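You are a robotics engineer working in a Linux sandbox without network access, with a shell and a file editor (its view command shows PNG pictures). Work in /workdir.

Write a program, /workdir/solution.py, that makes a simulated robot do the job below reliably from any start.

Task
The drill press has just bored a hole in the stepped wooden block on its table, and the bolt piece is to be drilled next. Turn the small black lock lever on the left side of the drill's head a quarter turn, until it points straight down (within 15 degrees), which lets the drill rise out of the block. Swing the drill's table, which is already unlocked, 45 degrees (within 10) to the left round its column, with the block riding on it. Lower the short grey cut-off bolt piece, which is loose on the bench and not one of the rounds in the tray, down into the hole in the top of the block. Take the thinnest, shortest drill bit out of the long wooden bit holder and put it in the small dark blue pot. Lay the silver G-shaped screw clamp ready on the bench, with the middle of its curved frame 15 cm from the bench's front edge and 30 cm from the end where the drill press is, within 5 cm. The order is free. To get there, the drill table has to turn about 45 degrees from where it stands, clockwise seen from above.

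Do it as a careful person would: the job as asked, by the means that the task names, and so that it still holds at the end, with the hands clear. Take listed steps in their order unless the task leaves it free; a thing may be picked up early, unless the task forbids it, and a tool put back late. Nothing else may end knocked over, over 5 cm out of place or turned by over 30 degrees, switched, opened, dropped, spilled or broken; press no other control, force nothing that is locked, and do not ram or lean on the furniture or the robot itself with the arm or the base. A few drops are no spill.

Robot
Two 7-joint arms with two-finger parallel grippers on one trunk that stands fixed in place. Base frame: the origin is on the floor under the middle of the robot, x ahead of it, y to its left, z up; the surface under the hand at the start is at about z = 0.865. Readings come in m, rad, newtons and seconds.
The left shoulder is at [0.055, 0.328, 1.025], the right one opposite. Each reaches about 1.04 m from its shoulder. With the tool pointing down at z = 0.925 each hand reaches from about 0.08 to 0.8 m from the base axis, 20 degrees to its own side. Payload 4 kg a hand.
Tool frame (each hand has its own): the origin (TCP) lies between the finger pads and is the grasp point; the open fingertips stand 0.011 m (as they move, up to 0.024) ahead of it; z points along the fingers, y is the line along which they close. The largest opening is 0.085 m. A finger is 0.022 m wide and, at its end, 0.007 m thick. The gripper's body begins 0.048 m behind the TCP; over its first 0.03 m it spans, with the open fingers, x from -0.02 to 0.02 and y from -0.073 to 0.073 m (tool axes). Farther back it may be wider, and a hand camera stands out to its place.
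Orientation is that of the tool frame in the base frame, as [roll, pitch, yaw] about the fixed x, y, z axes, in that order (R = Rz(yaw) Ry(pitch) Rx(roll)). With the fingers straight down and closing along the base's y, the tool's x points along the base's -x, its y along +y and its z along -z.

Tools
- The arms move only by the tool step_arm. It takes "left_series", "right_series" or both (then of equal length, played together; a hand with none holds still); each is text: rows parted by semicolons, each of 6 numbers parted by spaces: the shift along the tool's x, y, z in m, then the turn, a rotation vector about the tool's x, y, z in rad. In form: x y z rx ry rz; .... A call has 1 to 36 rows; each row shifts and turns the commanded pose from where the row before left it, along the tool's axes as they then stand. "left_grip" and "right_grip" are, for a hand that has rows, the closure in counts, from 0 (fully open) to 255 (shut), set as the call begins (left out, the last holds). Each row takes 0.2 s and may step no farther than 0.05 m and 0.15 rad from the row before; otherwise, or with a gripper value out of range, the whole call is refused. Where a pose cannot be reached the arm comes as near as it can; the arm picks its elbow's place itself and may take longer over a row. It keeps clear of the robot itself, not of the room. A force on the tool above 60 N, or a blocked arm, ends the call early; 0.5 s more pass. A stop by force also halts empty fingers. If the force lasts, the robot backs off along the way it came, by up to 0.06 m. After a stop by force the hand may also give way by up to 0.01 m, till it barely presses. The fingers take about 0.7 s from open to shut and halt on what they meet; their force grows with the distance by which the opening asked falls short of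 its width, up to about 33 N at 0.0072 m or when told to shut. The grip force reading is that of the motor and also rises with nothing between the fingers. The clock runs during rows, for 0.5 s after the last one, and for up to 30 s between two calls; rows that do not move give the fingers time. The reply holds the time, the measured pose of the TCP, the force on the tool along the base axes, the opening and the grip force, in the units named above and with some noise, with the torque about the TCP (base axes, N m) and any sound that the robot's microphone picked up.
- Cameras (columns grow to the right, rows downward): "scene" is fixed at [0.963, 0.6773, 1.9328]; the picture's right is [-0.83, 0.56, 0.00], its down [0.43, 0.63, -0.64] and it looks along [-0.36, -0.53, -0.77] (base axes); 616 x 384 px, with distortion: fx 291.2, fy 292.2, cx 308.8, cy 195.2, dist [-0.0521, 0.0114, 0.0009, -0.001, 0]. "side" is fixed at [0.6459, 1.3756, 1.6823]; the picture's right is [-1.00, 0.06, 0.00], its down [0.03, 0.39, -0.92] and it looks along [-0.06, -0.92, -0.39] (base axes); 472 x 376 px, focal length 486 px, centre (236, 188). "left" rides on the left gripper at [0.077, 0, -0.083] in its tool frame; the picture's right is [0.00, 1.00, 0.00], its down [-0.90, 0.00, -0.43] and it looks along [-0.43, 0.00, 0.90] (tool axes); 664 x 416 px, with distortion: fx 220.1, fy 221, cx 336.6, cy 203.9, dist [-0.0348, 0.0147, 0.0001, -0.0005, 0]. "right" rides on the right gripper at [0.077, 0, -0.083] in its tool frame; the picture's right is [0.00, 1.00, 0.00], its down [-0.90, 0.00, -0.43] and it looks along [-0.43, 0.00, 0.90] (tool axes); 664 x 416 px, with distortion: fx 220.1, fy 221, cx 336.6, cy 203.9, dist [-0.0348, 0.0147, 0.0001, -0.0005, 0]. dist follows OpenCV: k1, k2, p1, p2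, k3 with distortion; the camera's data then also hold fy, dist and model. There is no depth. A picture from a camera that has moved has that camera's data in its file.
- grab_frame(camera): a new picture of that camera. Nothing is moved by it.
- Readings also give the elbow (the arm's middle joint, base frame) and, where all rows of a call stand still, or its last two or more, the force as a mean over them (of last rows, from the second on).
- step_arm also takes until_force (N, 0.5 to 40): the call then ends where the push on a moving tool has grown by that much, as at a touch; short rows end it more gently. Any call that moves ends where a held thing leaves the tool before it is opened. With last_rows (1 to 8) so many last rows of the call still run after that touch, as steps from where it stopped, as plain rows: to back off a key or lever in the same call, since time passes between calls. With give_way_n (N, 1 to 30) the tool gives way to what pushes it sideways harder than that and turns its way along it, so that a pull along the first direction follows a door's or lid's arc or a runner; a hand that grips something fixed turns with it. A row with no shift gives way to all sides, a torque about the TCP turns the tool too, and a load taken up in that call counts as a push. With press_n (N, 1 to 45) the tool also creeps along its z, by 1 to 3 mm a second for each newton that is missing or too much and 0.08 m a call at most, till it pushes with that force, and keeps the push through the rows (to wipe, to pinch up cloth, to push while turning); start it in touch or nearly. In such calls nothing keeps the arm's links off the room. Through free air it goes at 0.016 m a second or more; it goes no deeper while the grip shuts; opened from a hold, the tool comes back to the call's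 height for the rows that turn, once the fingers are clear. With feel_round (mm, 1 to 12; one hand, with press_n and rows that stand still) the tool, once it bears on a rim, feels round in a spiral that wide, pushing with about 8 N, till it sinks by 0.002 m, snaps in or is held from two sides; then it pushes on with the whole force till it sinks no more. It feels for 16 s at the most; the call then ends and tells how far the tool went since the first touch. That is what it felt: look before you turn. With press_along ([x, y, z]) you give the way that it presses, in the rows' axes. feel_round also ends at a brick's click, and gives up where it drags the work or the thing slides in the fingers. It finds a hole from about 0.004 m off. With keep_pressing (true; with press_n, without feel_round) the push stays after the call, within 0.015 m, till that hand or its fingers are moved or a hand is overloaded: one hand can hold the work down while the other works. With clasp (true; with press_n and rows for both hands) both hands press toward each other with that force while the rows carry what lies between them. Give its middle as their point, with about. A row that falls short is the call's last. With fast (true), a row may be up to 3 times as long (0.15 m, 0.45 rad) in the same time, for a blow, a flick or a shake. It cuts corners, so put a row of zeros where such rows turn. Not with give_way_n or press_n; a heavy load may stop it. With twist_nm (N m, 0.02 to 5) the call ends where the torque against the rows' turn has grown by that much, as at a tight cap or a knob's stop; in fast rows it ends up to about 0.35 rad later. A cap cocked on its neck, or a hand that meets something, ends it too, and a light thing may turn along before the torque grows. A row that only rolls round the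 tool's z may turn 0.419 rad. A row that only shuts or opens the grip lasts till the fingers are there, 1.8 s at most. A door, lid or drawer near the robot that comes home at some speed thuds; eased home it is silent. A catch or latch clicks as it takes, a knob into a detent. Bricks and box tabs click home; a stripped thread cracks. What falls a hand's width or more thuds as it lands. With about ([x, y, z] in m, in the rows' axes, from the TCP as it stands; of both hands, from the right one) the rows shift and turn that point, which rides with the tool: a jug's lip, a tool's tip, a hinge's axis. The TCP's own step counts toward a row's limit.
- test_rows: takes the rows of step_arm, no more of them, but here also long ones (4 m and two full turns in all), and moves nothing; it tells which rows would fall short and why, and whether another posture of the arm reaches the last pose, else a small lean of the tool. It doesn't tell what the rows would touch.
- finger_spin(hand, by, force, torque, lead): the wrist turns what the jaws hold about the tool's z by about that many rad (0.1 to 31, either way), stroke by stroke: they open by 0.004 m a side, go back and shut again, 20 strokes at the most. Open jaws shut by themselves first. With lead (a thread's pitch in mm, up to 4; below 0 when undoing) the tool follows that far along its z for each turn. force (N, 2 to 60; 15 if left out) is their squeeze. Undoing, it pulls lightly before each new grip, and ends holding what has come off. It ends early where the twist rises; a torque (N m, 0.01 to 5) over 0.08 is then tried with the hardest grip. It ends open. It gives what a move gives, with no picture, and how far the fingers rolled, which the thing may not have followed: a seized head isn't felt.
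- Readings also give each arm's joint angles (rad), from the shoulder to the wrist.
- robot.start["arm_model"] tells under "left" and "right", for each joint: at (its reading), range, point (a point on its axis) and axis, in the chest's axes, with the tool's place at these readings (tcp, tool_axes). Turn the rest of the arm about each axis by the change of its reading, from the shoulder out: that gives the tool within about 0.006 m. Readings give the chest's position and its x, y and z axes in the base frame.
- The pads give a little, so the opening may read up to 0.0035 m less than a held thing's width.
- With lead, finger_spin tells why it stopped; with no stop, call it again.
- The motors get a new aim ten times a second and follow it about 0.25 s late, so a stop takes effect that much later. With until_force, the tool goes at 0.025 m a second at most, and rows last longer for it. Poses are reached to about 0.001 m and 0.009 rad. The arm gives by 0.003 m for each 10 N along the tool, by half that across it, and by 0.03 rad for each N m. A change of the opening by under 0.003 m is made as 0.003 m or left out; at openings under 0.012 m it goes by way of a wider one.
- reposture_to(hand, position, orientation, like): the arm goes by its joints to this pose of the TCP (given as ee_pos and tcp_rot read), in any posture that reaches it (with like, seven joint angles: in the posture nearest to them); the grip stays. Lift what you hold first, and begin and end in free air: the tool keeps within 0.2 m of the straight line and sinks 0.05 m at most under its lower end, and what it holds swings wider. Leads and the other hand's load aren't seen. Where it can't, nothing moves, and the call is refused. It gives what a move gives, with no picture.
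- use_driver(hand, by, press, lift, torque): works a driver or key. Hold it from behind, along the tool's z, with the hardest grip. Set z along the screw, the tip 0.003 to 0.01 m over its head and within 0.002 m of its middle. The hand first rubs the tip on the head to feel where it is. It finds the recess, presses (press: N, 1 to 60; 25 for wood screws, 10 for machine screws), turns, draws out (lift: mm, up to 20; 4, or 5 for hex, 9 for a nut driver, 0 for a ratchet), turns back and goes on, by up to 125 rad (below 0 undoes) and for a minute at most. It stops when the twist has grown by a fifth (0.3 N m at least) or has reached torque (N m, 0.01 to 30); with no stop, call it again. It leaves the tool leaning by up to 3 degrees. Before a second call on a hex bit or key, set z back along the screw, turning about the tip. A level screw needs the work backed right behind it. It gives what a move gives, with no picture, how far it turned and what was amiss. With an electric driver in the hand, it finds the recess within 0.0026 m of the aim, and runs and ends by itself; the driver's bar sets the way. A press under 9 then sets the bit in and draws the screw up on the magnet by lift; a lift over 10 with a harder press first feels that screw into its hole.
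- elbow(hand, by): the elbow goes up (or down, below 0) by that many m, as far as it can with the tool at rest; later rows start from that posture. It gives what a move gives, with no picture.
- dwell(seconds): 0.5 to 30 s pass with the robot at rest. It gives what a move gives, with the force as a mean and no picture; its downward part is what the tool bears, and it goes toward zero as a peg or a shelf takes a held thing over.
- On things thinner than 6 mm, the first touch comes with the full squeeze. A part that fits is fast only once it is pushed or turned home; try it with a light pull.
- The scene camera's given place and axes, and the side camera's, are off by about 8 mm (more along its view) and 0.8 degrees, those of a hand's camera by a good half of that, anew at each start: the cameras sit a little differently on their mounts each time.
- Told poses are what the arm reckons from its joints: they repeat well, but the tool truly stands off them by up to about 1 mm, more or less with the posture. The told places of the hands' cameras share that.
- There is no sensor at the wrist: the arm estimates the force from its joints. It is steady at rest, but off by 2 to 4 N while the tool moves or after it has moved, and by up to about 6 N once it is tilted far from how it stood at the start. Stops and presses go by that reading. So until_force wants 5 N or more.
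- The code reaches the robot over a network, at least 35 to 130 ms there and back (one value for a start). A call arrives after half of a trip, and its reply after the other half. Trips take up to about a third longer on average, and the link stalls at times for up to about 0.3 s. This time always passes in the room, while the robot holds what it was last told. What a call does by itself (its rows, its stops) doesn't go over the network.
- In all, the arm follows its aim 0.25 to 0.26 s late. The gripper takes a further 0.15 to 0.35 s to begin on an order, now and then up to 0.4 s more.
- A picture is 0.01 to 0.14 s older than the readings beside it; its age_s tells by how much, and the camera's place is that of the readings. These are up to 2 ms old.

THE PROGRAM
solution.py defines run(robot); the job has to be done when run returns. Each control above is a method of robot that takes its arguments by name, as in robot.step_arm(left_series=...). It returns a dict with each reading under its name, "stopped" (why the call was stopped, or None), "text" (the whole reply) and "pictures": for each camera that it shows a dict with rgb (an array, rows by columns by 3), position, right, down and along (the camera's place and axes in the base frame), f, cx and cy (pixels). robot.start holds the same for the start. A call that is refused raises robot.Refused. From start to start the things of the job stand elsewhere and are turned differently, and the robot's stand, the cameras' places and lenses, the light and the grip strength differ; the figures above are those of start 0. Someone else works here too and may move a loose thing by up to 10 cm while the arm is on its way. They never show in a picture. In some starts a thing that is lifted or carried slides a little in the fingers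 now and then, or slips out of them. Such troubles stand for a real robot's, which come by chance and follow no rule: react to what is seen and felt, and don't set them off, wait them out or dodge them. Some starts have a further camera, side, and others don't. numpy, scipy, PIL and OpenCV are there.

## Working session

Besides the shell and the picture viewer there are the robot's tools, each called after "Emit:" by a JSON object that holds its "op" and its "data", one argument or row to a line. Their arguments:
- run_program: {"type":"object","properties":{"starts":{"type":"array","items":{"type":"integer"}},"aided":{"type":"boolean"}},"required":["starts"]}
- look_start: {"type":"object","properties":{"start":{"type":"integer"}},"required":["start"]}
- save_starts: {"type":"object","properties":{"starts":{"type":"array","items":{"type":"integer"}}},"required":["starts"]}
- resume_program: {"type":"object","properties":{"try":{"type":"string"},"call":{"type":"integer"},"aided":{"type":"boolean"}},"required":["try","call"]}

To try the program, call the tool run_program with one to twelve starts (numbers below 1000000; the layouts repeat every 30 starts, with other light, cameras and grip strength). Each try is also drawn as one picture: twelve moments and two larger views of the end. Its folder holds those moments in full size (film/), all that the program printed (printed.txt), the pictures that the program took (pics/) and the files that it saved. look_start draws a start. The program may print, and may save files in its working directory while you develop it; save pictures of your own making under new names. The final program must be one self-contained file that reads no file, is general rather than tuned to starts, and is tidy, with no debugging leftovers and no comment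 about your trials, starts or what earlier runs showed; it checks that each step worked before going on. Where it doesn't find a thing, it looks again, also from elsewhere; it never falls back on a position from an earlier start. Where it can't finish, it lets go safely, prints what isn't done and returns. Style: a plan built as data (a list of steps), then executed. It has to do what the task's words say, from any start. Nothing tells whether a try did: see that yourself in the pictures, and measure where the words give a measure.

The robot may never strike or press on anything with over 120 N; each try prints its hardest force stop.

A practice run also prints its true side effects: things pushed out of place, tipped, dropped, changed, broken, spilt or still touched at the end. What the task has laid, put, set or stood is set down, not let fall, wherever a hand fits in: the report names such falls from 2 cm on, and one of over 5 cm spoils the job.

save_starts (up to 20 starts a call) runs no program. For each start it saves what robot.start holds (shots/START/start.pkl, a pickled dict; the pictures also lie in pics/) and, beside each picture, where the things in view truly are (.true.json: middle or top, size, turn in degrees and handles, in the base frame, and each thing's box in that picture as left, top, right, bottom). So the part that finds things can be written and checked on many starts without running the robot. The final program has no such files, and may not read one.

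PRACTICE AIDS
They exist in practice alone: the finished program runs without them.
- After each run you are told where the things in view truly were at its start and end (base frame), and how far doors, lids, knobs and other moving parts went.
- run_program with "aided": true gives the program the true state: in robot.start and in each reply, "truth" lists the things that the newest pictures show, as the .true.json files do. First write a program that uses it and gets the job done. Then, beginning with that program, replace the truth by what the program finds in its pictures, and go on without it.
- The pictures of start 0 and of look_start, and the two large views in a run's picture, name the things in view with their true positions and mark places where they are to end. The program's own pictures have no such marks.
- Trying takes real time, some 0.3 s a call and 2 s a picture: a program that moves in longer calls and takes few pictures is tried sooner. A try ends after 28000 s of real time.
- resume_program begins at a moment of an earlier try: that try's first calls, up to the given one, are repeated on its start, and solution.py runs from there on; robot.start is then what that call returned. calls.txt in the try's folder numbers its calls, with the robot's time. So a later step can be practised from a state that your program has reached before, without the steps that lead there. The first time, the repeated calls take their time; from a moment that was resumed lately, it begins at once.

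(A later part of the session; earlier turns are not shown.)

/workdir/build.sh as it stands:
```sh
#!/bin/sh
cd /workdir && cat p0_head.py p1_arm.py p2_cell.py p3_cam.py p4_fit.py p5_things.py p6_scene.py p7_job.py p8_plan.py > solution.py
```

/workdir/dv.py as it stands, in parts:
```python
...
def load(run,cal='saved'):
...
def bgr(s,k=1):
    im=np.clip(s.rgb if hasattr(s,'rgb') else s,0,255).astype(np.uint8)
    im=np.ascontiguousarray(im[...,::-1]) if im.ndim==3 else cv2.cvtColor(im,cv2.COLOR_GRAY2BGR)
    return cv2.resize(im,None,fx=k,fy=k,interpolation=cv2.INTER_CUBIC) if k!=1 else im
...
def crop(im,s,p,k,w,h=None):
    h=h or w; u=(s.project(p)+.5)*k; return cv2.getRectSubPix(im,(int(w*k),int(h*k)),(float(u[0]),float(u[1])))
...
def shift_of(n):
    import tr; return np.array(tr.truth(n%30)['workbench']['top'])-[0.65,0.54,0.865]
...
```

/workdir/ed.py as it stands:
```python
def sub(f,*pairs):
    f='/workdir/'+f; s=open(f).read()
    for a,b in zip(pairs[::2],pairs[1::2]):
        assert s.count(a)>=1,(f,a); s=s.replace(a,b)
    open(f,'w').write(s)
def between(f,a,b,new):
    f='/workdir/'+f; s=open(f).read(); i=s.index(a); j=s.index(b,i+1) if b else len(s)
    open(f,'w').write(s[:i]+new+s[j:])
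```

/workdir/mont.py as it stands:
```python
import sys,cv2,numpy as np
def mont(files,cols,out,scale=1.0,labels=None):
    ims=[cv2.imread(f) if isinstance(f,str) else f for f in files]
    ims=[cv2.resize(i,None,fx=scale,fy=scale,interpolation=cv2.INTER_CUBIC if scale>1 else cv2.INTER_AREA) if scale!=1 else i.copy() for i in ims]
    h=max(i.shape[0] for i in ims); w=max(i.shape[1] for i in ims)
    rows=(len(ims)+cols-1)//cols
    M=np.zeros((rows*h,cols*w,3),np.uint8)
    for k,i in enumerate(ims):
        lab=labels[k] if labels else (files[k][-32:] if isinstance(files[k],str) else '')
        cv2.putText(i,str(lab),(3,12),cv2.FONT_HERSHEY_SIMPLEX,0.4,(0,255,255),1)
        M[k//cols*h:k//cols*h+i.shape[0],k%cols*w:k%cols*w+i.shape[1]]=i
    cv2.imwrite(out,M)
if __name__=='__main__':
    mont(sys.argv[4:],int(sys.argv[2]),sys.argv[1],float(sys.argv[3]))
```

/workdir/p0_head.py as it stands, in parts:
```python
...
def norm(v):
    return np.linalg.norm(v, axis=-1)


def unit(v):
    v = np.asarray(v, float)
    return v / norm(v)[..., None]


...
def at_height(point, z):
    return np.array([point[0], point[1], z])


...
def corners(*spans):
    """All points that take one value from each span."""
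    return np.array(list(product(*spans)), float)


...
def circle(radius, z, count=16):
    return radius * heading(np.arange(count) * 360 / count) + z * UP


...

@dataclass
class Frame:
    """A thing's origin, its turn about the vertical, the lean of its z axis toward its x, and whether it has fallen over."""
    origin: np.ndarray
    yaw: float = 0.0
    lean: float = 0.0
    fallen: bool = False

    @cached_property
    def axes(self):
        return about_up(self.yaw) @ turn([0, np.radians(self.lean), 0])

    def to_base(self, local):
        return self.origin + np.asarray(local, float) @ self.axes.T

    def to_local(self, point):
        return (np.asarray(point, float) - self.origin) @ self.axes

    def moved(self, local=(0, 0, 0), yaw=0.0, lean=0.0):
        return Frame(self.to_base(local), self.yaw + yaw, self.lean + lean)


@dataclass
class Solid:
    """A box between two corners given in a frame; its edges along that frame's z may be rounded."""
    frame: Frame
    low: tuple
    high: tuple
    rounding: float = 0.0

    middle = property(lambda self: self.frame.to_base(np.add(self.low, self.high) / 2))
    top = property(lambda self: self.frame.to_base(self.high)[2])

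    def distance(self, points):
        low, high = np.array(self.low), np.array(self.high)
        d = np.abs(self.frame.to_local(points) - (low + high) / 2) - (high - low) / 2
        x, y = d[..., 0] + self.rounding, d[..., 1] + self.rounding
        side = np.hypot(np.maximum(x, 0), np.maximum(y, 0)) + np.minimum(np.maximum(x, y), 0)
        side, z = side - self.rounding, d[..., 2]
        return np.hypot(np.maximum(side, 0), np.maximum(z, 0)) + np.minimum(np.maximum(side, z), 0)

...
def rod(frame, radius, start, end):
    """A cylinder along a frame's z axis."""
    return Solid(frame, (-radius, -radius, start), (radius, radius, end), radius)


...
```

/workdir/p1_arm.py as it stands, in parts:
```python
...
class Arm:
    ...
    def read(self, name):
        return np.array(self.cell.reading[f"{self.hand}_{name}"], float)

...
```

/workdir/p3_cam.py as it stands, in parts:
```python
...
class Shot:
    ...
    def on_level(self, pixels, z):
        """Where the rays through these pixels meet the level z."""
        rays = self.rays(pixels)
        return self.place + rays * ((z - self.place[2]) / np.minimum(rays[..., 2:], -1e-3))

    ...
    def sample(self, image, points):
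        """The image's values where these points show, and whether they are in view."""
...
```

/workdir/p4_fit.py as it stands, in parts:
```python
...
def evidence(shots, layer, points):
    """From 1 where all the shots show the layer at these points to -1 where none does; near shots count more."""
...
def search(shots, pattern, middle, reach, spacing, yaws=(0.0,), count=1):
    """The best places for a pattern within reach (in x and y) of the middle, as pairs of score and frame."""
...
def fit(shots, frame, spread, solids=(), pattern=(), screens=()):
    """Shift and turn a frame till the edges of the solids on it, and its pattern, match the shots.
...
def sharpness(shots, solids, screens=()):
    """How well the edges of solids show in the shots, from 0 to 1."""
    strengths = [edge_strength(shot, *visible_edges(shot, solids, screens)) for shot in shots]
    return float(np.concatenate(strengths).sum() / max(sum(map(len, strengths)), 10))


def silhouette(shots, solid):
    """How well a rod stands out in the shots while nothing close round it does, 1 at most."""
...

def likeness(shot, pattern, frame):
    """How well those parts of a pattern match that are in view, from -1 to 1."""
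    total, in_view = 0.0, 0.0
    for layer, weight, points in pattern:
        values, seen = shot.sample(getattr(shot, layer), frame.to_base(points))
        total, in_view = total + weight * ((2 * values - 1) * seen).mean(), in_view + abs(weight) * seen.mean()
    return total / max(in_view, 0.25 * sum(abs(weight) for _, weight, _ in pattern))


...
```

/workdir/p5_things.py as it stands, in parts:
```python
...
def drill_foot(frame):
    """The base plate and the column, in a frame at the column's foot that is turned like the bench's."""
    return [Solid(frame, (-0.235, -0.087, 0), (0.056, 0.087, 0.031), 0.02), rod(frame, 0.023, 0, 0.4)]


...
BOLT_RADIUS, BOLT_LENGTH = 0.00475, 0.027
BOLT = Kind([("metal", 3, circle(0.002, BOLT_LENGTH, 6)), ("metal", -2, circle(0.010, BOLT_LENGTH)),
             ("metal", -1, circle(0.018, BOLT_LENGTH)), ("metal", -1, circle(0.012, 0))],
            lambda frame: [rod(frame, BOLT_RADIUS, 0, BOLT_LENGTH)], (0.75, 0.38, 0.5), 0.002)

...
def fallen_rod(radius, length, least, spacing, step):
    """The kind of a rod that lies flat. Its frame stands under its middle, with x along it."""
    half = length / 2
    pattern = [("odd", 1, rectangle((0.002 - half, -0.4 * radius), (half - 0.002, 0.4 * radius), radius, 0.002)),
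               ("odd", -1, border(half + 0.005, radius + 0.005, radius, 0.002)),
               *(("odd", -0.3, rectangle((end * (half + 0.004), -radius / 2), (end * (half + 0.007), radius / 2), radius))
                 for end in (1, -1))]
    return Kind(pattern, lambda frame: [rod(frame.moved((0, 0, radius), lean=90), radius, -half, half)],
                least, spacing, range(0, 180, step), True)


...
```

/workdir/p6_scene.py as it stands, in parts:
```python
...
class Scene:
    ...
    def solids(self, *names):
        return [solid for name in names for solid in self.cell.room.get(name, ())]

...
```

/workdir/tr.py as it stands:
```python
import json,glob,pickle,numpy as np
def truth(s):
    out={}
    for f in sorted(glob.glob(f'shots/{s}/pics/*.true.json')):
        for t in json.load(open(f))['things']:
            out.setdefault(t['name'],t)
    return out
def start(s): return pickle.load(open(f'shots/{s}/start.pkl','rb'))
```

View /workdir/v/a.png

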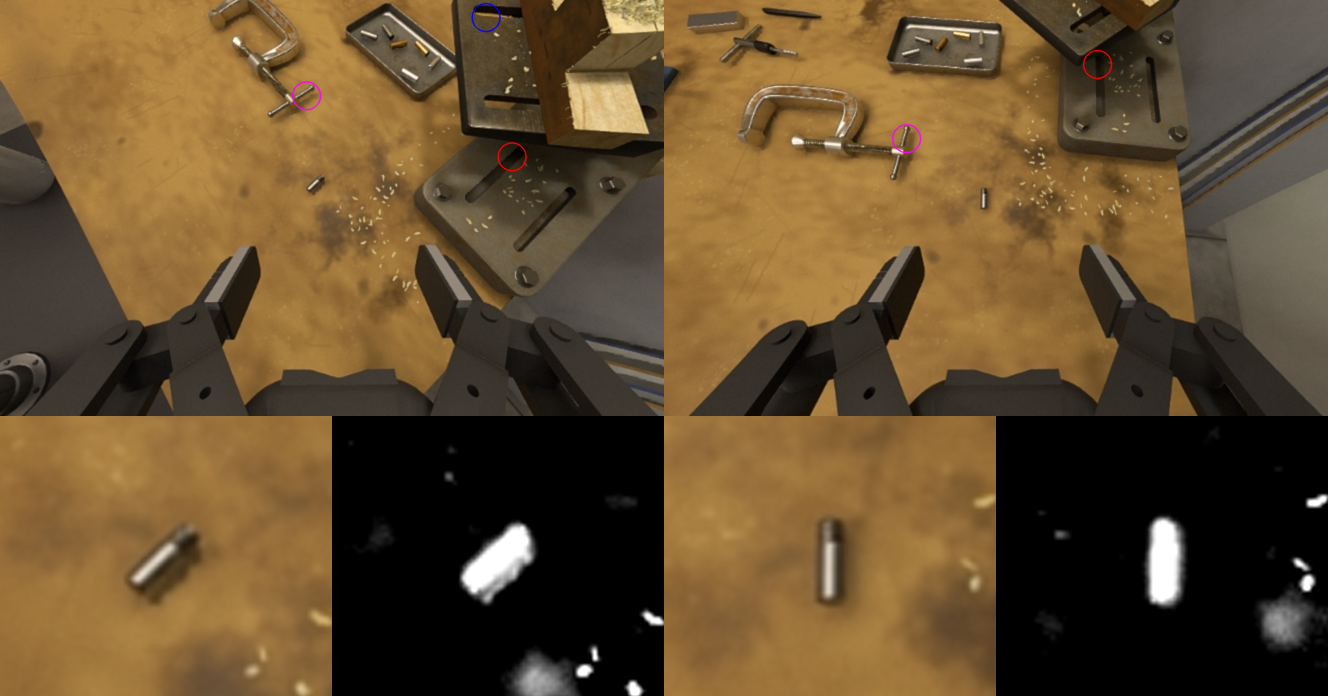

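```bash
cd /workdir && L=runs/019_start39/log.txt; n=$(grep -n "===== put the bit" $L | head -1 | cut -d: -f1); sed -n "$n,+75p" $L | grep -v " step \| reach " | cut -c1-190 | head -48; grep -n "===== lay the clamp" $L
```

```text
[453 926s] ===== put the bit in the pot
[459 945s] look move_bit/seek/views_of
[463 950s] look move_bit/seek/views_of
[463 950s]   sightings pot n=2 0.13@[1.021 0.117 0.865] cpu0.2
[463 950s]   note pot [1.021  0.1168 0.865 ] 0.0  err [-1.   0.8] true [1.022 0.116 0.89 ] yaw 74.0 tilt 0 cpu0.0
[467 954s] look move_bit/see_bit/see_holder/views_of
[471 958s] look move_bit/see_bit/see_holder/views_of
[471 958s]   sightings holder n=2 0.14@[0.909 0.487 0.865] -0.03@[0.909 0.553 0.865] cpu1.0
[471 958s]   fit 0.41 d=[-0.4  0.2  0. ] -0.1 cpu0.2
[471 958s]   fit 0.27 d=[-0.2  0.1  0. ] 0.1 cpu0.2
[471 958s]   note holder [0.9086 0.4867 0.865 ] 0.2  err [-1.4  0.7] true [0.91  0.486 0.903] yaw 30.0 tilt 180 cpu0.0
[471 958s]   note bit [0.9086 0.4867 0.873 ] 0.2  err [-1.4  0.7] true [0.91  0.486 0.903] yaw 30.0 tilt 180 cpu0.0
[471 958s]   best_hold bit ('left', 42) cpu1.9
[476 968s] look move_bit/pick/is_still_there
[476 968s]   fit 0.38 d=[-0.3  0.4  0. ] 0.0 cpu0.1
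[476 968s]   recheck ok cpu0.1
[476 968s]   note bit [0.9083 0.4871 0.873 ] 0.2  err [-1.7  1.1] true [0.91  0.486 0.903] yaw 30.0 tilt 180 cpu0.0
[479 973s] look move_bit/pick/is_still_there
[479 973s]   fit 0.41 d=[ 0.  -0.4  0. ] 0.0 cpu0.1
[479 973s]   recheck ok cpu0.1
[479 973s]   note bit [0.9084 0.4867 0.873 ] 0.2  err [-1.6  0.7] true [0.91  0.486 0.903] yaw 30.0 tilt 180 cpu0.0
[481 977s]   HELD bit [-21.   1.  34.] vs foot [ 2. -1. 31.] tilt 180 yaw 30.0 w 0.0028 T 
[482 977s]   HELD bit [-22.   1.  34.] vs foot [ 1. -1. 31.] tilt 180 yaw 30.0 w 0.0028 T 
[483 980s]   HELD bit [-22.   0.  35.] vs foot [ 2. -1. 30.] tilt 179 yaw 28.0 w 0.0028 T 
[484 980s]   HELD bit [-22.   0.  34.] vs foot [ 1. -1. 30.] tilt 179 yaw 28.0 w 0.0028 T 
[485 983s]   HELD bit [-23.   1.  35.] vs foot [-7.  2. 28.] tilt 160 yaw 63.0 w 0.0028 T 
[486 983s]   HELD bit [-23.   1.  35.] vs foot [-7.  2. 28.] tilt 160 yaw 63.0 w 0.0028 T 
[487 984s]   HELD bit [-24.   1.  37.] vs foot [-6.  2. 26.] tilt 160 yaw 67.0 w 0.0028 T 
[488 984s]   HELD bit [-23.   2.  36.] vs foot [-6.  2. 27.] tilt 160 yaw 67.0 w 0.0028 T 
[489 986s]   HELD bit [-23.   1.  36.] vs foot [-6.  2. 27.] tilt 160 yaw 67.0 w 0.0028 T 
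[490 986s]   HELD bit [-24.   1.  37.] vs foot [-6.  2. 26.] tilt 160 yaw 67.0 w 0.0028 T 
[491 989s]   HELD bit [-24.   1.  36.] vs foot [-7.  2. 27.] tilt 160 yaw 67.0 w 0.0028 T 
[492 989s]   HELD bit [-24.   1.  36.] vs foot [-7.  2. 27.] tilt 160 yaw 67.0 w 0.0028 T 
[493 990s]   HELD bit [-24.   1.  36.] vs foot [-7.  2. 26.] tilt 160 yaw 67.0 w 0.0028 T 
[494 990s]   HELD bit [-24.   1.  36.] vs foot [-7.  2. 26.] tilt 160 yaw 67.0 w 0.0028 T 
[494 990s] look move_bit
[494 990s]   is_over_pot True cpu0.0
[495 992s]   MOVED bit [1.02  0.117 0.907] -> [1.011 0.117 0.897] tilt 151 yaw 70.0
[496 993s]   note bit [1.021  0.1168 0.865 ] 0.0 FALLEN err [10.  -0.2] true [1.011 0.117 0.897] yaw 70.0 tilt 151 cpu0.0
[501 999s] look move_bit/see_bit/seek/views_of
1165:[709 1396s] ===== lay the clamp ready
1197:[728 1427s] ===== lay the clamp ready
```

```bash
cd /workdir && L=runs/019_start39/log.txt; awk -F'[][ ]' '$2>=496 && $2<=600' $L | grep -v " step \| reach \| look " | cut -c1-200 | head -50; sed -n '1165,1200p' $L | grep -v " reach " | cut -c1-200
```

```text
[496 993s]   note bit [1.021  0.1168 0.865 ] 0.0 FALLEN err [10.  -0.2] true [1.011 0.117 0.897] yaw 70.0 tilt 151 cpu0.0
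[505 1003s]   sightings pot n=2 0.14@[1.022 0.116 0.865] cpu0.1
[505 1003s]   note pot [1.0215 0.1162 0.865 ] 0.0  err [-0.5  0.2] true [1.022 0.116 0.89 ] yaw 74.0 tilt 0 cpu0.0
[505 1003s]   shows_bit False cpu0.0
[513 1010s]   shows_bit False cpu0.0
[521 1019s]   sightings holder n=2 0.14@[0.909 0.487 0.865] -0.12@[0.668 0.438 0.865] cpu0.9
[521 1019s]   fit 0.41 d=[-0.7  0.   0. ] -0.0 cpu0.2
[521 1019s]   fit 0.27 d=[-1.5  0.3  0. ] -0.5 cpu0.2
[521 1019s]   note holder [0.9084 0.4866 0.865 ] 0.2   cpu0.0
[530 1032s]   sightings bit n=2 -1.00@[1.003 0.131 0.865]F cpu0.6
[530 1032s]   sightings bit n=2 -0.02@[1.098 0.049 0.865]F -0.26@[1.071 0.043 0.865]F -0.43@[1.049 0.036 0.865]F cpu1.2
[538 1041s]   sightings bit n=2 -1.00@[1.04  0.123 0.865]F cpu0.3
[538 1041s]   sightings bit n=2 -0.10@[1.076 0.047 0.865]F -0.29@[1.097 0.144 0.865]F -0.56@[0.959 0.283 0.865]F cpu1.1
[574 1092s]   sightings bit n=9 0.24@[ 0.613 -0.285  0.896]F 0.14@[ 0.645 -0.285  0.896]F 0.12@[1.034 0.827 0.865]F cpu13.1
[584 1121s]   sightings bit n=2 0.14@[ 0.612 -0.276  0.896]F -0.61@[ 0.638 -0.273  0.896]F cpu0.6
[584 1121s]   note bit [ 0.6125 -0.2758  0.896 ] 0.4 FALLEN  cpu0.0
[584 1121s] ===== put the bit in the pot
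[584 1121s]   best_hold bit ('right', 28) cpu1.7
[584 1121s]   best_hold bit ('right', 28) cpu1.7
[587 1142s] repo r [ 0.3185 -0.2962  1.0641] F [ 1.1 -1.1 -1.2] w 0.0248 f0   
[587 1142s]   reposture REPOSTURE right cpu0.7
[591 1146s]   fit 0.25 d=[2.5 2.1 0. ] 1.2 cpu0.1
[591 1146s]   fit 0.41 d=[ 5.  -1.3  0. ] -2.6 cpu0.0
[591 1146s]   likeness 0.14 cpu0.0
[591 1146s]   recheck FAILED cpu0.1
[591 1146s] TROUBLE the bit is no longer where it was seen
[591 1146s] ===== put the bit in the pot
[593 1154s] repo r [ 0.3066 -0.6265  1.2455] F [-1.3  0.9 -1.4] w 0.0248 f0   
[593 1154s]   reposture REPOSTURE right cpu0.4
[709 1396s] ===== lay the clamp ready
[710 1402s] step r [ 0.3734 -0.6511  1.1758] F [ 0.2  0.2 -0.6] w 0.0252 f0   
[711 1403s] step r [ 0.3736 -0.6495  1.1743] F [-0.8 -0.4 -0.4] w 0.0252 f0   
[712 1407s] step l [0.4515 0.2122 1.0213] F [-0.6  3.  -1.3] w 0.0852 f0   
[713 1408s] step l [0.4494 0.2121 1.022 ] F [ 0.7  4.3 -0.5] w 0.0852 f0   
[715 1409s] look lay_clamp/seek/views_of
[716 1411s] step l [0.4691 0.2595 1.0225] F [-1.5  3.7 -0.8] w 0.0852 f0   
[717 1412s] step l [0.4685 0.2605 1.0224] F [-2.1  4.3 -0.1] w 0.0852 f0   
[719 1413s] look lay_clamp/seek/views_of
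[719 1413s]   sightings clamp n=2 0.13@[0.553 0.194 0.865] cpu0.2
[719 1413s]   note clamp [0.5528 0.1937 0.865 ] -1.1  err [ 0.8 -1.3] true [0.552 0.195 0.877] yaw -90.0 tilt 0 cpu0.0
[719 1413s]   best_hold clamp ('left', 90) cpu0.5
[720 1415s] step l [0.4685 0.2603 1.0224] F [-1.9  4.5 -0.2] w 0.0472 f0 {'left_grip': 114}  
[721 1418s] step l [0.5889 0.1725 0.9604] F [-0.3  2.7  1.7] w 0.0472 f0   
[722 1418s] step l [0.5898 0.1735 0.9623] F [-0.1  2.4  1.5] w 0.0472 f0   
[724 1420s] look lay_clamp/pick/is_still_there
[724 1420s]   fit 0.62 d=[-2.5  7.1  0. ] 1.7 cpu0.1
[724 1420s]   likeness 0.69 cpu0.0
[724 1420s]   recheck ok cpu0.1
[724 1420s]   note clamp [0.5503 0.2008 0.865 ] 0.6  err [-1.7  5.8] true [0.552 0.195 0.877] yaw -90.0 tilt 0 cpu0.0
[725 1424s]   MOVED clamp [0.552 0.195 0.877] -> [0.538 0.147 0.877] tilt 0 yaw -94.0
[725 1424s] step l [0.5879 0.1819 0.892 ] F [-0.3  3.2  1.6] w 0.0476 f2 {'until_force': 9}  
[727 1425s] look lay_clamp/pick/is_still_there
[727 1425s]   fit 0.19 d=[-13.2 -27.2   0. ] -1.2 cpu0.1
[727 1425s]   likeness 0.28 cpu0.0
[727 1425s]   recheck FAILED cpu0.1
[728 1427s] step l [0.5896 0.1724 0.9627] F [ 2.7  3.5 -1.8] w 0.0472 f0   
[728 1427s] TROUBLE the clamp did not come between the fingers
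[728 1427s] ===== lay the clamp ready
[729 1431s] step l [0.4466 0.1882 1.0211] F [-0.8  2.5 -0.3] w 0.0472 f0   
[730 1432s] step l [0.4478 0.1875 1.0221] F [-1.6  2.8 -0.2] w 0.0472 f0   
```

```bash
cd /workdir && cat > t28.py <<'EOF'
from dv import *
S=load('019_start39'); by={int(s.tag.split()[0]):s for s in S}
p=np.array([1.021,0.117,0.9]); r=[]
for lay in (0,1):
  r.append(np.hstack([crop(bgr(by[n] if not lay else by[n].dark_lines*255,4),by[n],p,4,80,80) for n in (501,505,509,513)]))
cv2.imwrite('v/a.png',np.vstack(r))
for n in (501,505,509,513): print(n,norm(by[n].place-p),np.degrees(np.arcsin(unit(by[n].place-p)[2])))
EOF
python t28.py
```

```text
501 0.2601686426487876 66.09951981158271
505 0.2603458428114218 65.8986373516077
509 0.19129538576942848 62.933917592401336
513 0.29092271386075425 64.80654397062344
```

View /workdir/v/a.png

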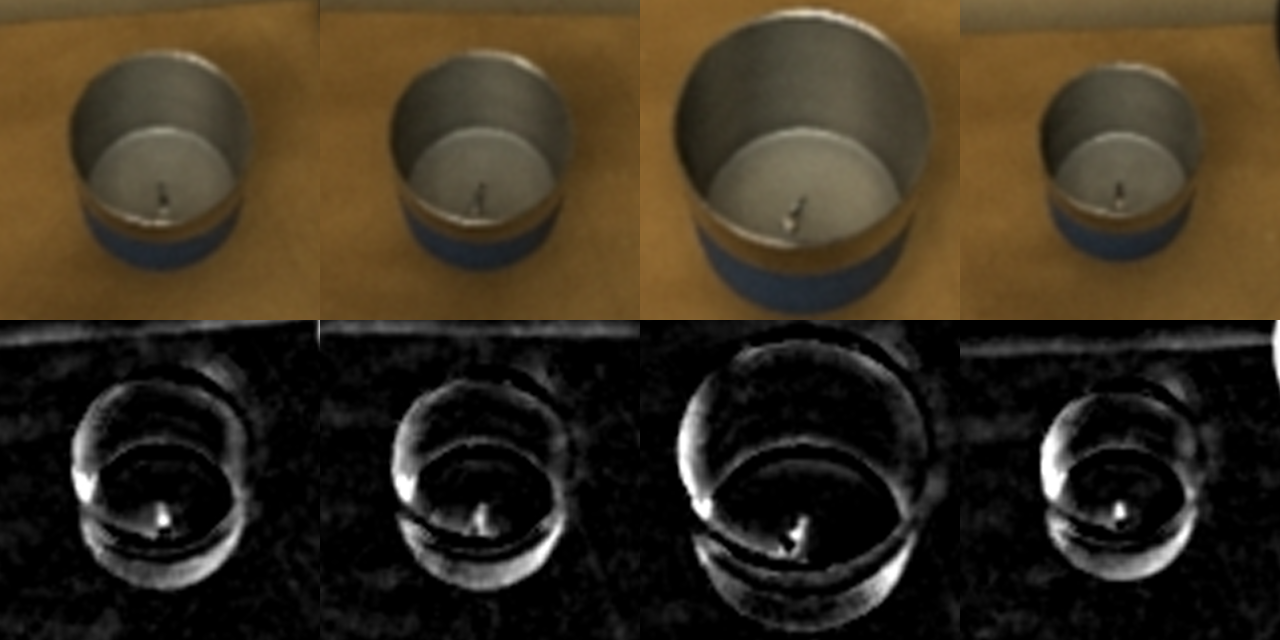

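```bash
cd /workdir && cat > t28.py <<'EOF'
from dv import *
S=load('019_start39'); by={int(s.tag.split()[0]):s for s in S}
p=np.array([0.466,-0.074,0.87]); k=KINDS['bolt'][1]
ns=[n for n in by if 113<n<450]
for a,b in zip(ns,ns[1:]):
    sh=[by[a],by[b]]
    if b-a>5 or not all(x.sample(x.light,p[None])[1][0] and norm(x.place-p)<0.45 for x in sh): continue
    sc,f=search(sh,k.pattern,at_height(p,0.865),np.array([0.02,0.02]),k.spacing,np.array(k.yaws))[0]; sp=(0.002,0.002,0,6)
    s1,f1=fit(sh,f,sp,pattern=k.pattern); s2,f2=fit(sh,f1,sp,k.solids(f1)); s3,f3=fit(sh,f1,sp,k.solids(f1),k.pattern)
    print(a,by[a].hand,'d %.2f'%norm(by[a].place-p),*['| %.2f %s %.0f s%.2f'%(s,((g.origin-p)[:2]*1000).round(1),g.yaw,silhouette(sh,*k.solids(g))) for s,g in((s1,f1),(s2,f2),(s3,f3))])
print({h:[s.err for s in S if s.hand==h][-1] for h in HANDS})
print([(n,by[n].truth['cut-off bolt piece']['centre']) for n in ns if 'cut-off bolt piece' in by[n].truth][:6])
EOF
python t28.py
```

```text
123 right d 0.29 | 1.00 [-1.1 -1.2] 5 s0.99 | 0.54 [-1.3 -5.7] 7 s0.49 | 0.86 [-1.8 -1.4] 9 s0.99
198 right d 0.41 | 0.99 [-2.1  0. ] 7 s0.97 | 0.53 [-0.4 -0.5] 9 s0.93 | 0.86 [-1.8 -0.1] 8 s0.97
441 right d 0.41 | 0.99 [-2.6  0.3] 6 s0.96 | 0.53 [-0.7 -0.1] 9 s0.94 | 0.86 [-1.7  0.1] 9 s0.96
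{'left': array([ 0.0012,  0.0037, -0.0027, -0.0023, -0.0007, -0.0051]), 'right': array([ 0.0015, -0.0002, -0.0011,  0.0006, -0.0031,  0.0082])}
[(123, [0.466, -0.074, 0.87]), (127, [0.466, -0.074, 0.87]), (142, [0.466, -0.074, 0.87]), (146, [0.466, -0.074, 0.87]), (150, [0.466, -0.074, 0.87]), (154, [0.466, -0.074, 0.87])]
```

```bash
cd /workdir && python - <<'EOF'
from ed import *
between('p4_fit.py','@dataclass\nclass Kind:',None,'''@dataclass
class Kind:
    """How to know a thing: its pattern, its solids in a frame, their least scores, and the steps of a search."""
    pattern: list
    solids: object
    least: tuple
    spacing: float
    yaws: tuple = (0.0,)
    fallen: bool = False

    spread = property(lambda self: (self.spacing, self.spacing, 0, max(np.diff(self.yaws), default=0) / 2))

    def refine(self, shots, frame):
        """Correct a frame that is nearly right; gives the scores of pattern and edges too."""
        score, frame = fit(shots, frame, self.spread, pattern=self.pattern) if self.pattern else (1.0, frame)
        edges, frame = fit(shots, frame, self.spread, self.solids(frame)) if self.solids else (1.0, frame)
        return (score, edges), frame

    def candidates(self, shots, middle, reach, count=3, yaw=0.0):
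        """The likeliest frames within reach of the middle, each with how far it passes the least scores."""
        found = []
        for _, frame in search(shots, self.pattern, middle, np.broadcast_to(reach, 2), self.spacing,
                               yaw + np.array(self.yaws), count):
            scores, frame = self.refine(shots, replace(frame, fallen=self.fallen))
            surplus = [score - least for score, least in zip(scores, self.least)]
            found.append((min(surplus) + 0.1 * sum(surplus) * bool(self.solids), frame))
        return sorted(found, key=lambda pair: -pair[0])

    def recheck(self, shot, frame):
        """The corrected frame, if a close shot that may show only a part of the thing still shows it there."""
        (_, edges, *_), frame = self.refine([shot], frame)
        score = likeness(shot, self.pattern, frame) if self.pattern else sharpness([shot], self.solids(frame)[:1])
        return frame if score > self.least[0] - 0.15 and (not self.solids or edges > self.least[1] - 0.1) else None


class SmallRod(Kind):
    """A kind whose edges alone would be mistaken for those of its shadow, and whose silhouette is scored too."""

    def refine(self, shots, frame):
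        score, frame = fit(shots, frame, self.spread, pattern=self.pattern)
        frame = fit(shots, frame, np.array(self.spread) / 2, self.solids(frame), self.pattern)[1]
        return (score, sharpness(shots, self.solids(frame)), silhouette(shots, *self.solids(frame))), frame
''') if False else None
s=open('p4_fit.py').read(); i=s.index('@dataclass\nclass Kind:')
s=s[:i]+'''@dataclass
class Kind:
    """How to know a thing: its pattern, its solids in a frame, their least scores, and the steps of a search."""
    pattern: list
    solids: object
    least: tuple
    spacing: float
    yaws: tuple = (0.0,)
    fallen: bool = False

    spread = property(lambda self: (self.spacing, self.spacing, 0, max(np.diff(self.yaws), default=0) / 2))

    def refine(self, shots, frame):
        """Correct a frame that is nearly right; gives the scores of pattern and edges too."""
        score, frame = fit(shots, frame, self.spread, pattern=self.pattern) if self.pattern else (1.0, frame)
        edges, frame = fit(shots, frame, self.spread, self.solids(frame)) if self.solids else (1.0, frame)
        return (score, edges), frame

    def candidates(self, shots, middle, reach, count=3, yaw=0.0):
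        """The likeliest frames within reach of the middle, each with how far it passes the least scores."""
        found = []
        for _, frame in search(shots, self.pattern, middle, np.broadcast_to(reach, 2), self.spacing,
                               yaw + np.array(self.yaws), count):
            scores, frame = self.refine(shots, replace(frame, fallen=self.fallen))
            surplus = [score - least for score, least in zip(scores, self.least)]
            found.append((min(surplus) + 0.1 * sum(surplus) * bool(self.solids), frame))
        return sorted(found, key=lambda pair: -pair[0])

    def recheck(self, shot, frame):
        """The corrected frame, if a close shot that may show only a part of the thing still shows it there."""
        (_, edges, *_), frame = self.refine([shot], frame)
        score = likeness(shot, self.pattern, frame) if self.pattern else sharpness([shot], self.solids(frame)[:1])
        return frame if score > self.least[0] - 0.15 and (not self.solids or edges > self.least[1] - 0.1) else None


class SmallRod(Kind):
    """A kind whose edges alone might be taken for those of its shadow, and whose silhouette is scored too."""

    def refine(self, shots, frame):
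        score, frame = fit(shots, frame, self.spread, pattern=self.pattern)
        frame = fit(shots, frame, np.array(self.spread) / 2, self.solids(frame), self.pattern)[1]
        return (score, sharpness(shots, self.solids(frame)), silhouette(shots, *self.solids(frame))), frame
'''
open('p4_fit.py','w').write(s)
sub('p4_fit.py','def likeness(shot','''def presence(shots, solid):
    """How much anything stands out in the shots along the axis of a lying rod, or close beside it, from 0 to 1."""
    lines = corners((0,), (-0.002, 0, 0.002), np.linspace(solid.low[2], solid.high[2], 12))
    return float(evidence(shots, "odd", solid.frame.to_base(lines)).reshape(3, -1).mean(1).max() + 1) / 2


def likeness(shot''')
sub('p5_things.py','BOLT = Kind([("metal", 3, circle(0.002, BOLT_LENGTH, 6)), ("metal", -2, circle(0.010, BOLT_LENGTH)),\n             ("metal", -1, circle(0.018, BOLT_LENGTH)), ("metal", -1, circle(0.012, 0))],\n            lambda',
 'BOLT = SmallRod([("metal", 3, circle(0.002, BOLT_LENGTH, 6)), ("metal", -2, circle(0.010, BOLT_LENGTH)),\n                 ("metal", -1, circle(0.018, BOLT_LENGTH)), ("metal", -1, circle(0.012, 0))],\n                lambda',
 'return Kind(pattern, lambda frame: [rod(frame.moved((0, 0, radius), lean=90), radius, -half, half)],\n                least','return SmallRod(pattern, lambda frame: [rod(frame.moved((0, 0, radius), lean=90), radius, -half, half)],\n                    least')
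EOF
cat p0_head.py | sed -n 1,200p | grep -n "def corners" -A6
cat > t29.py <<'EOF'
from dv import *
import tr
def tpos(s,name='cut-off bolt piece'):
    t=(s.truth or {}).get(name); return None if not t or t.get('tilt',0)>20 else np.array(t['centre'])
for run in sys.argv[1:]:
    S=load(run); out=[]
    for i,s in enumerate(S):
        p=tpos(s)
        if p is None or 'bolt' not in s.tag: continue
        F=Frame(at_height(p,0.865)+[0.001,-0.001,0])
        if 'seek' in s.tag and i+1<len(S) and S[i+1].tag.split()[1]==s.tag.split()[1] and int(S[i+1].tag.split()[0])-int(s.tag.split()[0])<6: sh=S[i:i+2]
        elif 'is_still_there' in s.tag: sh=[s]
        else: continue
        if not all(x.sample(x.light,p[None])[1][0] for x in sh): continue
        sc,f=BOLT.refine(sh,F); sc2,f2=Kind.refine(BOLT,sh,F)
        print(run[4:],len(sh),'joint p%.2f e%.2f s%.2f'%sc,((f.origin-p)[:2]*1000).round(1),'| edges e%.2f'%sc2[1],((f2.origin-p)[:2]*1000).round(1))
EOF
export OMP_NUM_THREADS=1; python t29.py 016_start0 016_start18 016_start26 017_start23 017_start7 019_start39 | head -30
```

```text
80:def corners(*spans):
81-    """All points that take one value from each span."""
82-    return np.array(list(product(*spans)), float)
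83-
84-
85-def lattice(low, high, spacing, z):
86-    """Points on the level z, as an array with x along its rows' index and y along its columns'."""
start0 2 joint p0.96 e0.40 s0.61 [-3.   2.6] | edges e0.57 [0.3 0.6]
start0 1 joint p0.99 e0.57 s0.77 [0.5 1.2] | edges e0.59 [0.6 0.9]
start0 1 joint p0.93 e0.44 s0.72 [1.  1.5] | edges e0.51 [0.1 1.4]
start0 2 joint p0.96 e0.48 s0.86 [-0.9  0.4] | edges e0.51 [-0.1  0.6]
start0 1 joint p1.00 e0.49 s0.85 [-0.3  0.6] | edges e0.51 [0.  0.5]
start0 1 joint p0.95 e0.61 s0.77 [ 0.2 -0.1] | edges e0.63 [ 0.3 -0.7]
start18 2 joint p0.96 e0.60 s0.88 [-2.1 -0. ] | edges e0.63 [-1. -0.]
start18 1 joint p1.00 e0.53 s0.70 [-0.9  0.4] | edges e0.55 [-0.2 -0.1]
start18 1 joint p0.95 e0.55 s0.58 [-1.4 -0.8] | edges e0.55 [-1.3 -0.8]
start26 2 joint p1.00 e0.58 s0.89 [ 0.4 -0.3] | edges e0.58 [ 0.4 -0.3]
start26 1 joint p1.00 e0.55 s0.83 [ 0.6 -0.7] | edges e0.55 [ 0.8 -1. ]
start26 1 joint p0.95 e0.69 s0.64 [-0.  -1.4] | edges e0.70 [-0.3 -1.6]
start23 2 joint p1.00 e0.57 s0.87 [ 0.3 -0.6] | edges e0.57 [ 0.3 -0.6]
start23 1 joint p1.00 e0.56 s0.81 [0.8 0. ] | edges e0.57 [ 0.6 -0.3]
start23 1 joint p0.95 e0.63 s0.78 [-0.5  0.3] | edges e0.64 [-0.3  0.4]
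start7 2 joint p0.96 e0.60 s0.79 [0.4 0.7] | edges e0.63 [ 1.1 -0.4]
start7 1 joint p1.00 e0.61 s0.86 [ 1.4 -0.2] | edges e0.61 [ 1.4 -0.3]
start7 1 joint p0.95 e0.68 s0.81 [ 1.6 -1.1] | edges e0.68 [ 1.6 -1.1]
start39 2 joint p0.98 e0.56 s0.87 [-1.1 -0.6] | edges e0.56 [-0.6 -0.1]
start39 1 joint p1.00 e0.55 s0.80 [-1.   0.6] | edges e0.58 [-0.9 -0.3]
start39 1 joint p0.95 e0.50 s0.85 [-0.6  0.5] | edges e0.53 [-2.5 -1.2]
```

```bash
cd /workdir && python - <<'EOF'
from ed import *
sub('p4_fit.py','''    """A kind whose edges alone might be taken for those of its shadow, and whose silhouette is scored too."""

    def refine(self, shots, frame):
        score, frame = fit(shots, frame, self.spread, pattern=self.pattern)
        frame = fit(shots, frame, np.array(self.spread) / 2, self.solids(frame), self.pattern)[1]
''','''    """A kind whose silhouette is scored too. Where it lies, its pattern keeps the fit off its shadow's edges."""

    def refine(self, shots, frame):
        score, frame = fit(shots, frame, self.spread, pattern=self.pattern)
        frame = fit(shots, frame, self.spread, self.solids(frame), self.pattern if self.fallen else ())[1]
''')
EOF
cat > t30.py <<'EOF'
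"""fallen rods: positives and negatives with novelty"""
from dv import *
import tr
run,name,t0,lo,hi=sys.argv[1:3]+list(map(int,sys.argv[3:6])); TN={'bolt':'cut-off bolt piece','bit':'3 mm drill bit'}[name]
S=load(run,'fit' if len(sys.argv)>6 else 'saved'); num=lambda s:int(s.tag.split()[0]); n=int(run.split('start')[1])
B=Frame(np.array([0.2,-0.38,0.865])+shift_of(n)); D=B.moved((0.581,0.08,0)); plate=drill_foot(D)[0]
before=[s for s in S if num(s)<t0]; S=[s for s in S if lo<=num(s)<=hi]; k=KINDS[name][1]; pos=[];neg=[]
for a,b in zip(S,S[1:]):
    if 'views_of' not in a.tag or a.tag.split()[1]!=b.tag.split()[1] or num(b)-num(a)>5: continue
    sh=[a,b]; t=a.truth.get(TN); p=np.array(t['centre']) if t else np.ones(3)*9
    mid=a.on_level(a.centre+[0,-25],0.865); c=k.candidates(sh,mid,0.2,8)
    if norm((mid-plate.middle)[:2])<0.3: c+=[q for q in k.candidates(sh,at_height(plate.middle,plate.top),0.12,8) if plate.distance(q[1].origin)<1e-6]
    for s,f in c:
        if s<-0.15: continue
        (pos if norm((f.origin-p)[:2])<0.012 else neg).append((s,presence(before,*k.solids(f)),k.refine(sh,f)[0],f.origin,num(a)))
F=lambda q:'%.2f pres %.2f p%.2f e%.2f s%.2f %s #%d'%(q[0],q[1],*q[2],q[3].round(3),q[4])
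print(run,name,'POS',len(pos)); [print('  ',F(q)) for q in sorted(pos,key=lambda q:q[0]-0.5*q[1])[:5]]
print('NEG',len(neg)); [print('  ',F(q)) for q in sorted(neg,key=lambda q:-q[0]+0.5*q[1])[:7]]
EOF
export OMP_NUM_THREADS=1; (python t30.py 019_start39 bolt 110 113 450 > /tmp/a.txt 2>&1; python t30.py 017_start23 bolt 108 113 430 >> /tmp/a.txt 2>&1 ) &  (python t30.py 019_start39 bit 480 500 710 > /tmp/b.txt 2>&1; python t30.py 017_start3 bit 270 284 440 fit >> /tmp/b.txt 2>&1); wait; cat /tmp/a.txt /tmp/b.txt
```

```text
019_start39 bolt POS 1
   0.21 pres 0.00 p1.00 e0.50 s0.99 [ 0.464 -0.075  0.865] #123
NEG 129
   0.24 pres 0.17 p0.99 e0.53 s0.95 [ 0.6   -0.321  0.865] #257
   0.12 pres 0.26 p0.75 e0.59 s0.76 [ 0.765 -0.278  0.896] #249
   0.05 pres 0.14 p0.72 e0.42 s0.62 [ 0.783 -0.267  0.896] #323
   0.03 pres 0.13 p0.73 e0.39 s0.69 [ 0.808 -0.23   0.865] #323
   0.01 pres 0.10 p0.77 e0.36 s0.84 [0.539 0.056 0.865] #445
   0.03 pres 0.16 p0.68 e0.54 s0.69 [ 0.604 -0.315  0.865] #331
   0.19 pres 0.51 p0.89 e0.52 s0.71 [0.713 0.028 0.865] #331
017_start23 bolt POS 4
   0.24 pres 0.02 p0.99 e0.52 s0.98 [ 0.504 -0.294  0.865] #119
   0.29 pres 0.02 p1.00 e0.58 s0.99 [ 0.504 -0.294  0.865] #184
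   0.30 pres 0.02 p1.00 e0.58 s0.97 [ 0.505 -0.294  0.865] #217
   0.30 pres 0.02 p1.00 e0.58 s0.99 [ 0.505 -0.294  0.865] #149
NEG 208
   0.30 pres 0.02 p1.00 e0.58 s0.99 [ 0.505 -0.294  0.865] #145
   0.29 pres 0.02 p1.00 e0.58 s0.99 [ 0.504 -0.294  0.865] #180
   0.29 pres 0.02 p1.00 e0.58 s0.97 [ 0.505 -0.294  0.865] #213
   0.10 pres 0.08 p0.75 e0.44 s0.75 [0.626 0.19  0.865] #336
   0.07 pres 0.17 p0.80 e0.42 s0.65 [0.596 0.194 0.865] #336
   -0.15 pres 0.00 p0.65 e0.26 s0.43 [ 0.901 -0.027  0.865] #414
   0.02 pres 0.35 p0.78 e0.37 s0.74 [0.562 0.19  0.865] #336
019_start39 bit POS 0
NEG 120
   0.13 pres 0.25 p0.67 e0.59 s0.68 [ 0.61  -0.275  0.896] #580
   0.11 pres 0.25 p0.65 e0.58 s0.63 [ 0.61  -0.276  0.896] #611
   0.04 pres 0.12 p0.61 e0.46 s0.58 [0.905 0.497 0.865] #687
   0.03 pres 0.13 p0.62 e0.41 s0.51 [0.905 0.509 0.865] #628
   0.02 pres 0.11 p0.60 e0.41 s0.52 [0.904 0.513 0.865] #658
   0.10 pres 0.26 p0.67 e0.43 s0.58 [ 0.636 -0.277  0.896] #640
   0.10 pres 0.26 p0.65 e0.60 s0.63 [ 0.612 -0.276  0.896] #670
017_start3 bit POS 5
   0.37 pres 0.05 p0.99 e0.55 s0.97 [0.846 0.383 0.865] #349
   0.38 pres 0.05 p0.98 e0.56 s0.96 [0.847 0.383 0.865] #369
   0.38 pres 0.05 p0.99 e0.56 s0.97 [0.846 0.383 0.865] #289
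   0.39 pres 0.05 p0.99 e0.57 s0.97 [0.846 0.383 0.865] #329
   0.39 pres 0.05 p0.99 e0.57 s0.98 [0.846 0.383 0.865] #309
NEG 37
   0.13 pres 0.01 p0.73 e0.45 s0.54 [ 0.321 -0.293  0.865] #428
   0.05 pres 0.00 p0.67 e0.63 s0.46 [ 0.391 -0.087  0.865] #428
   0.02 pres 0.02 p0.65 e0.57 s0.43 [ 0.392 -0.18   0.865] #428
   -0.01 pres 0.01 p0.57 e0.47 s0.52 [ 0.306 -0.273  0.865] #428
   -0.03 pres 0.01 p0.65 e0.48 s0.49 [ 0.292 -0.293  0.865] #428
   -0.07 pres 0.00 p0.56 e0.30 s0.39 [ 0.147 -0.247  0.865] #428
   0.04 pres 0.35 p0.61 e0.55 s0.45 [0.605 0.046 0.865] #392
```

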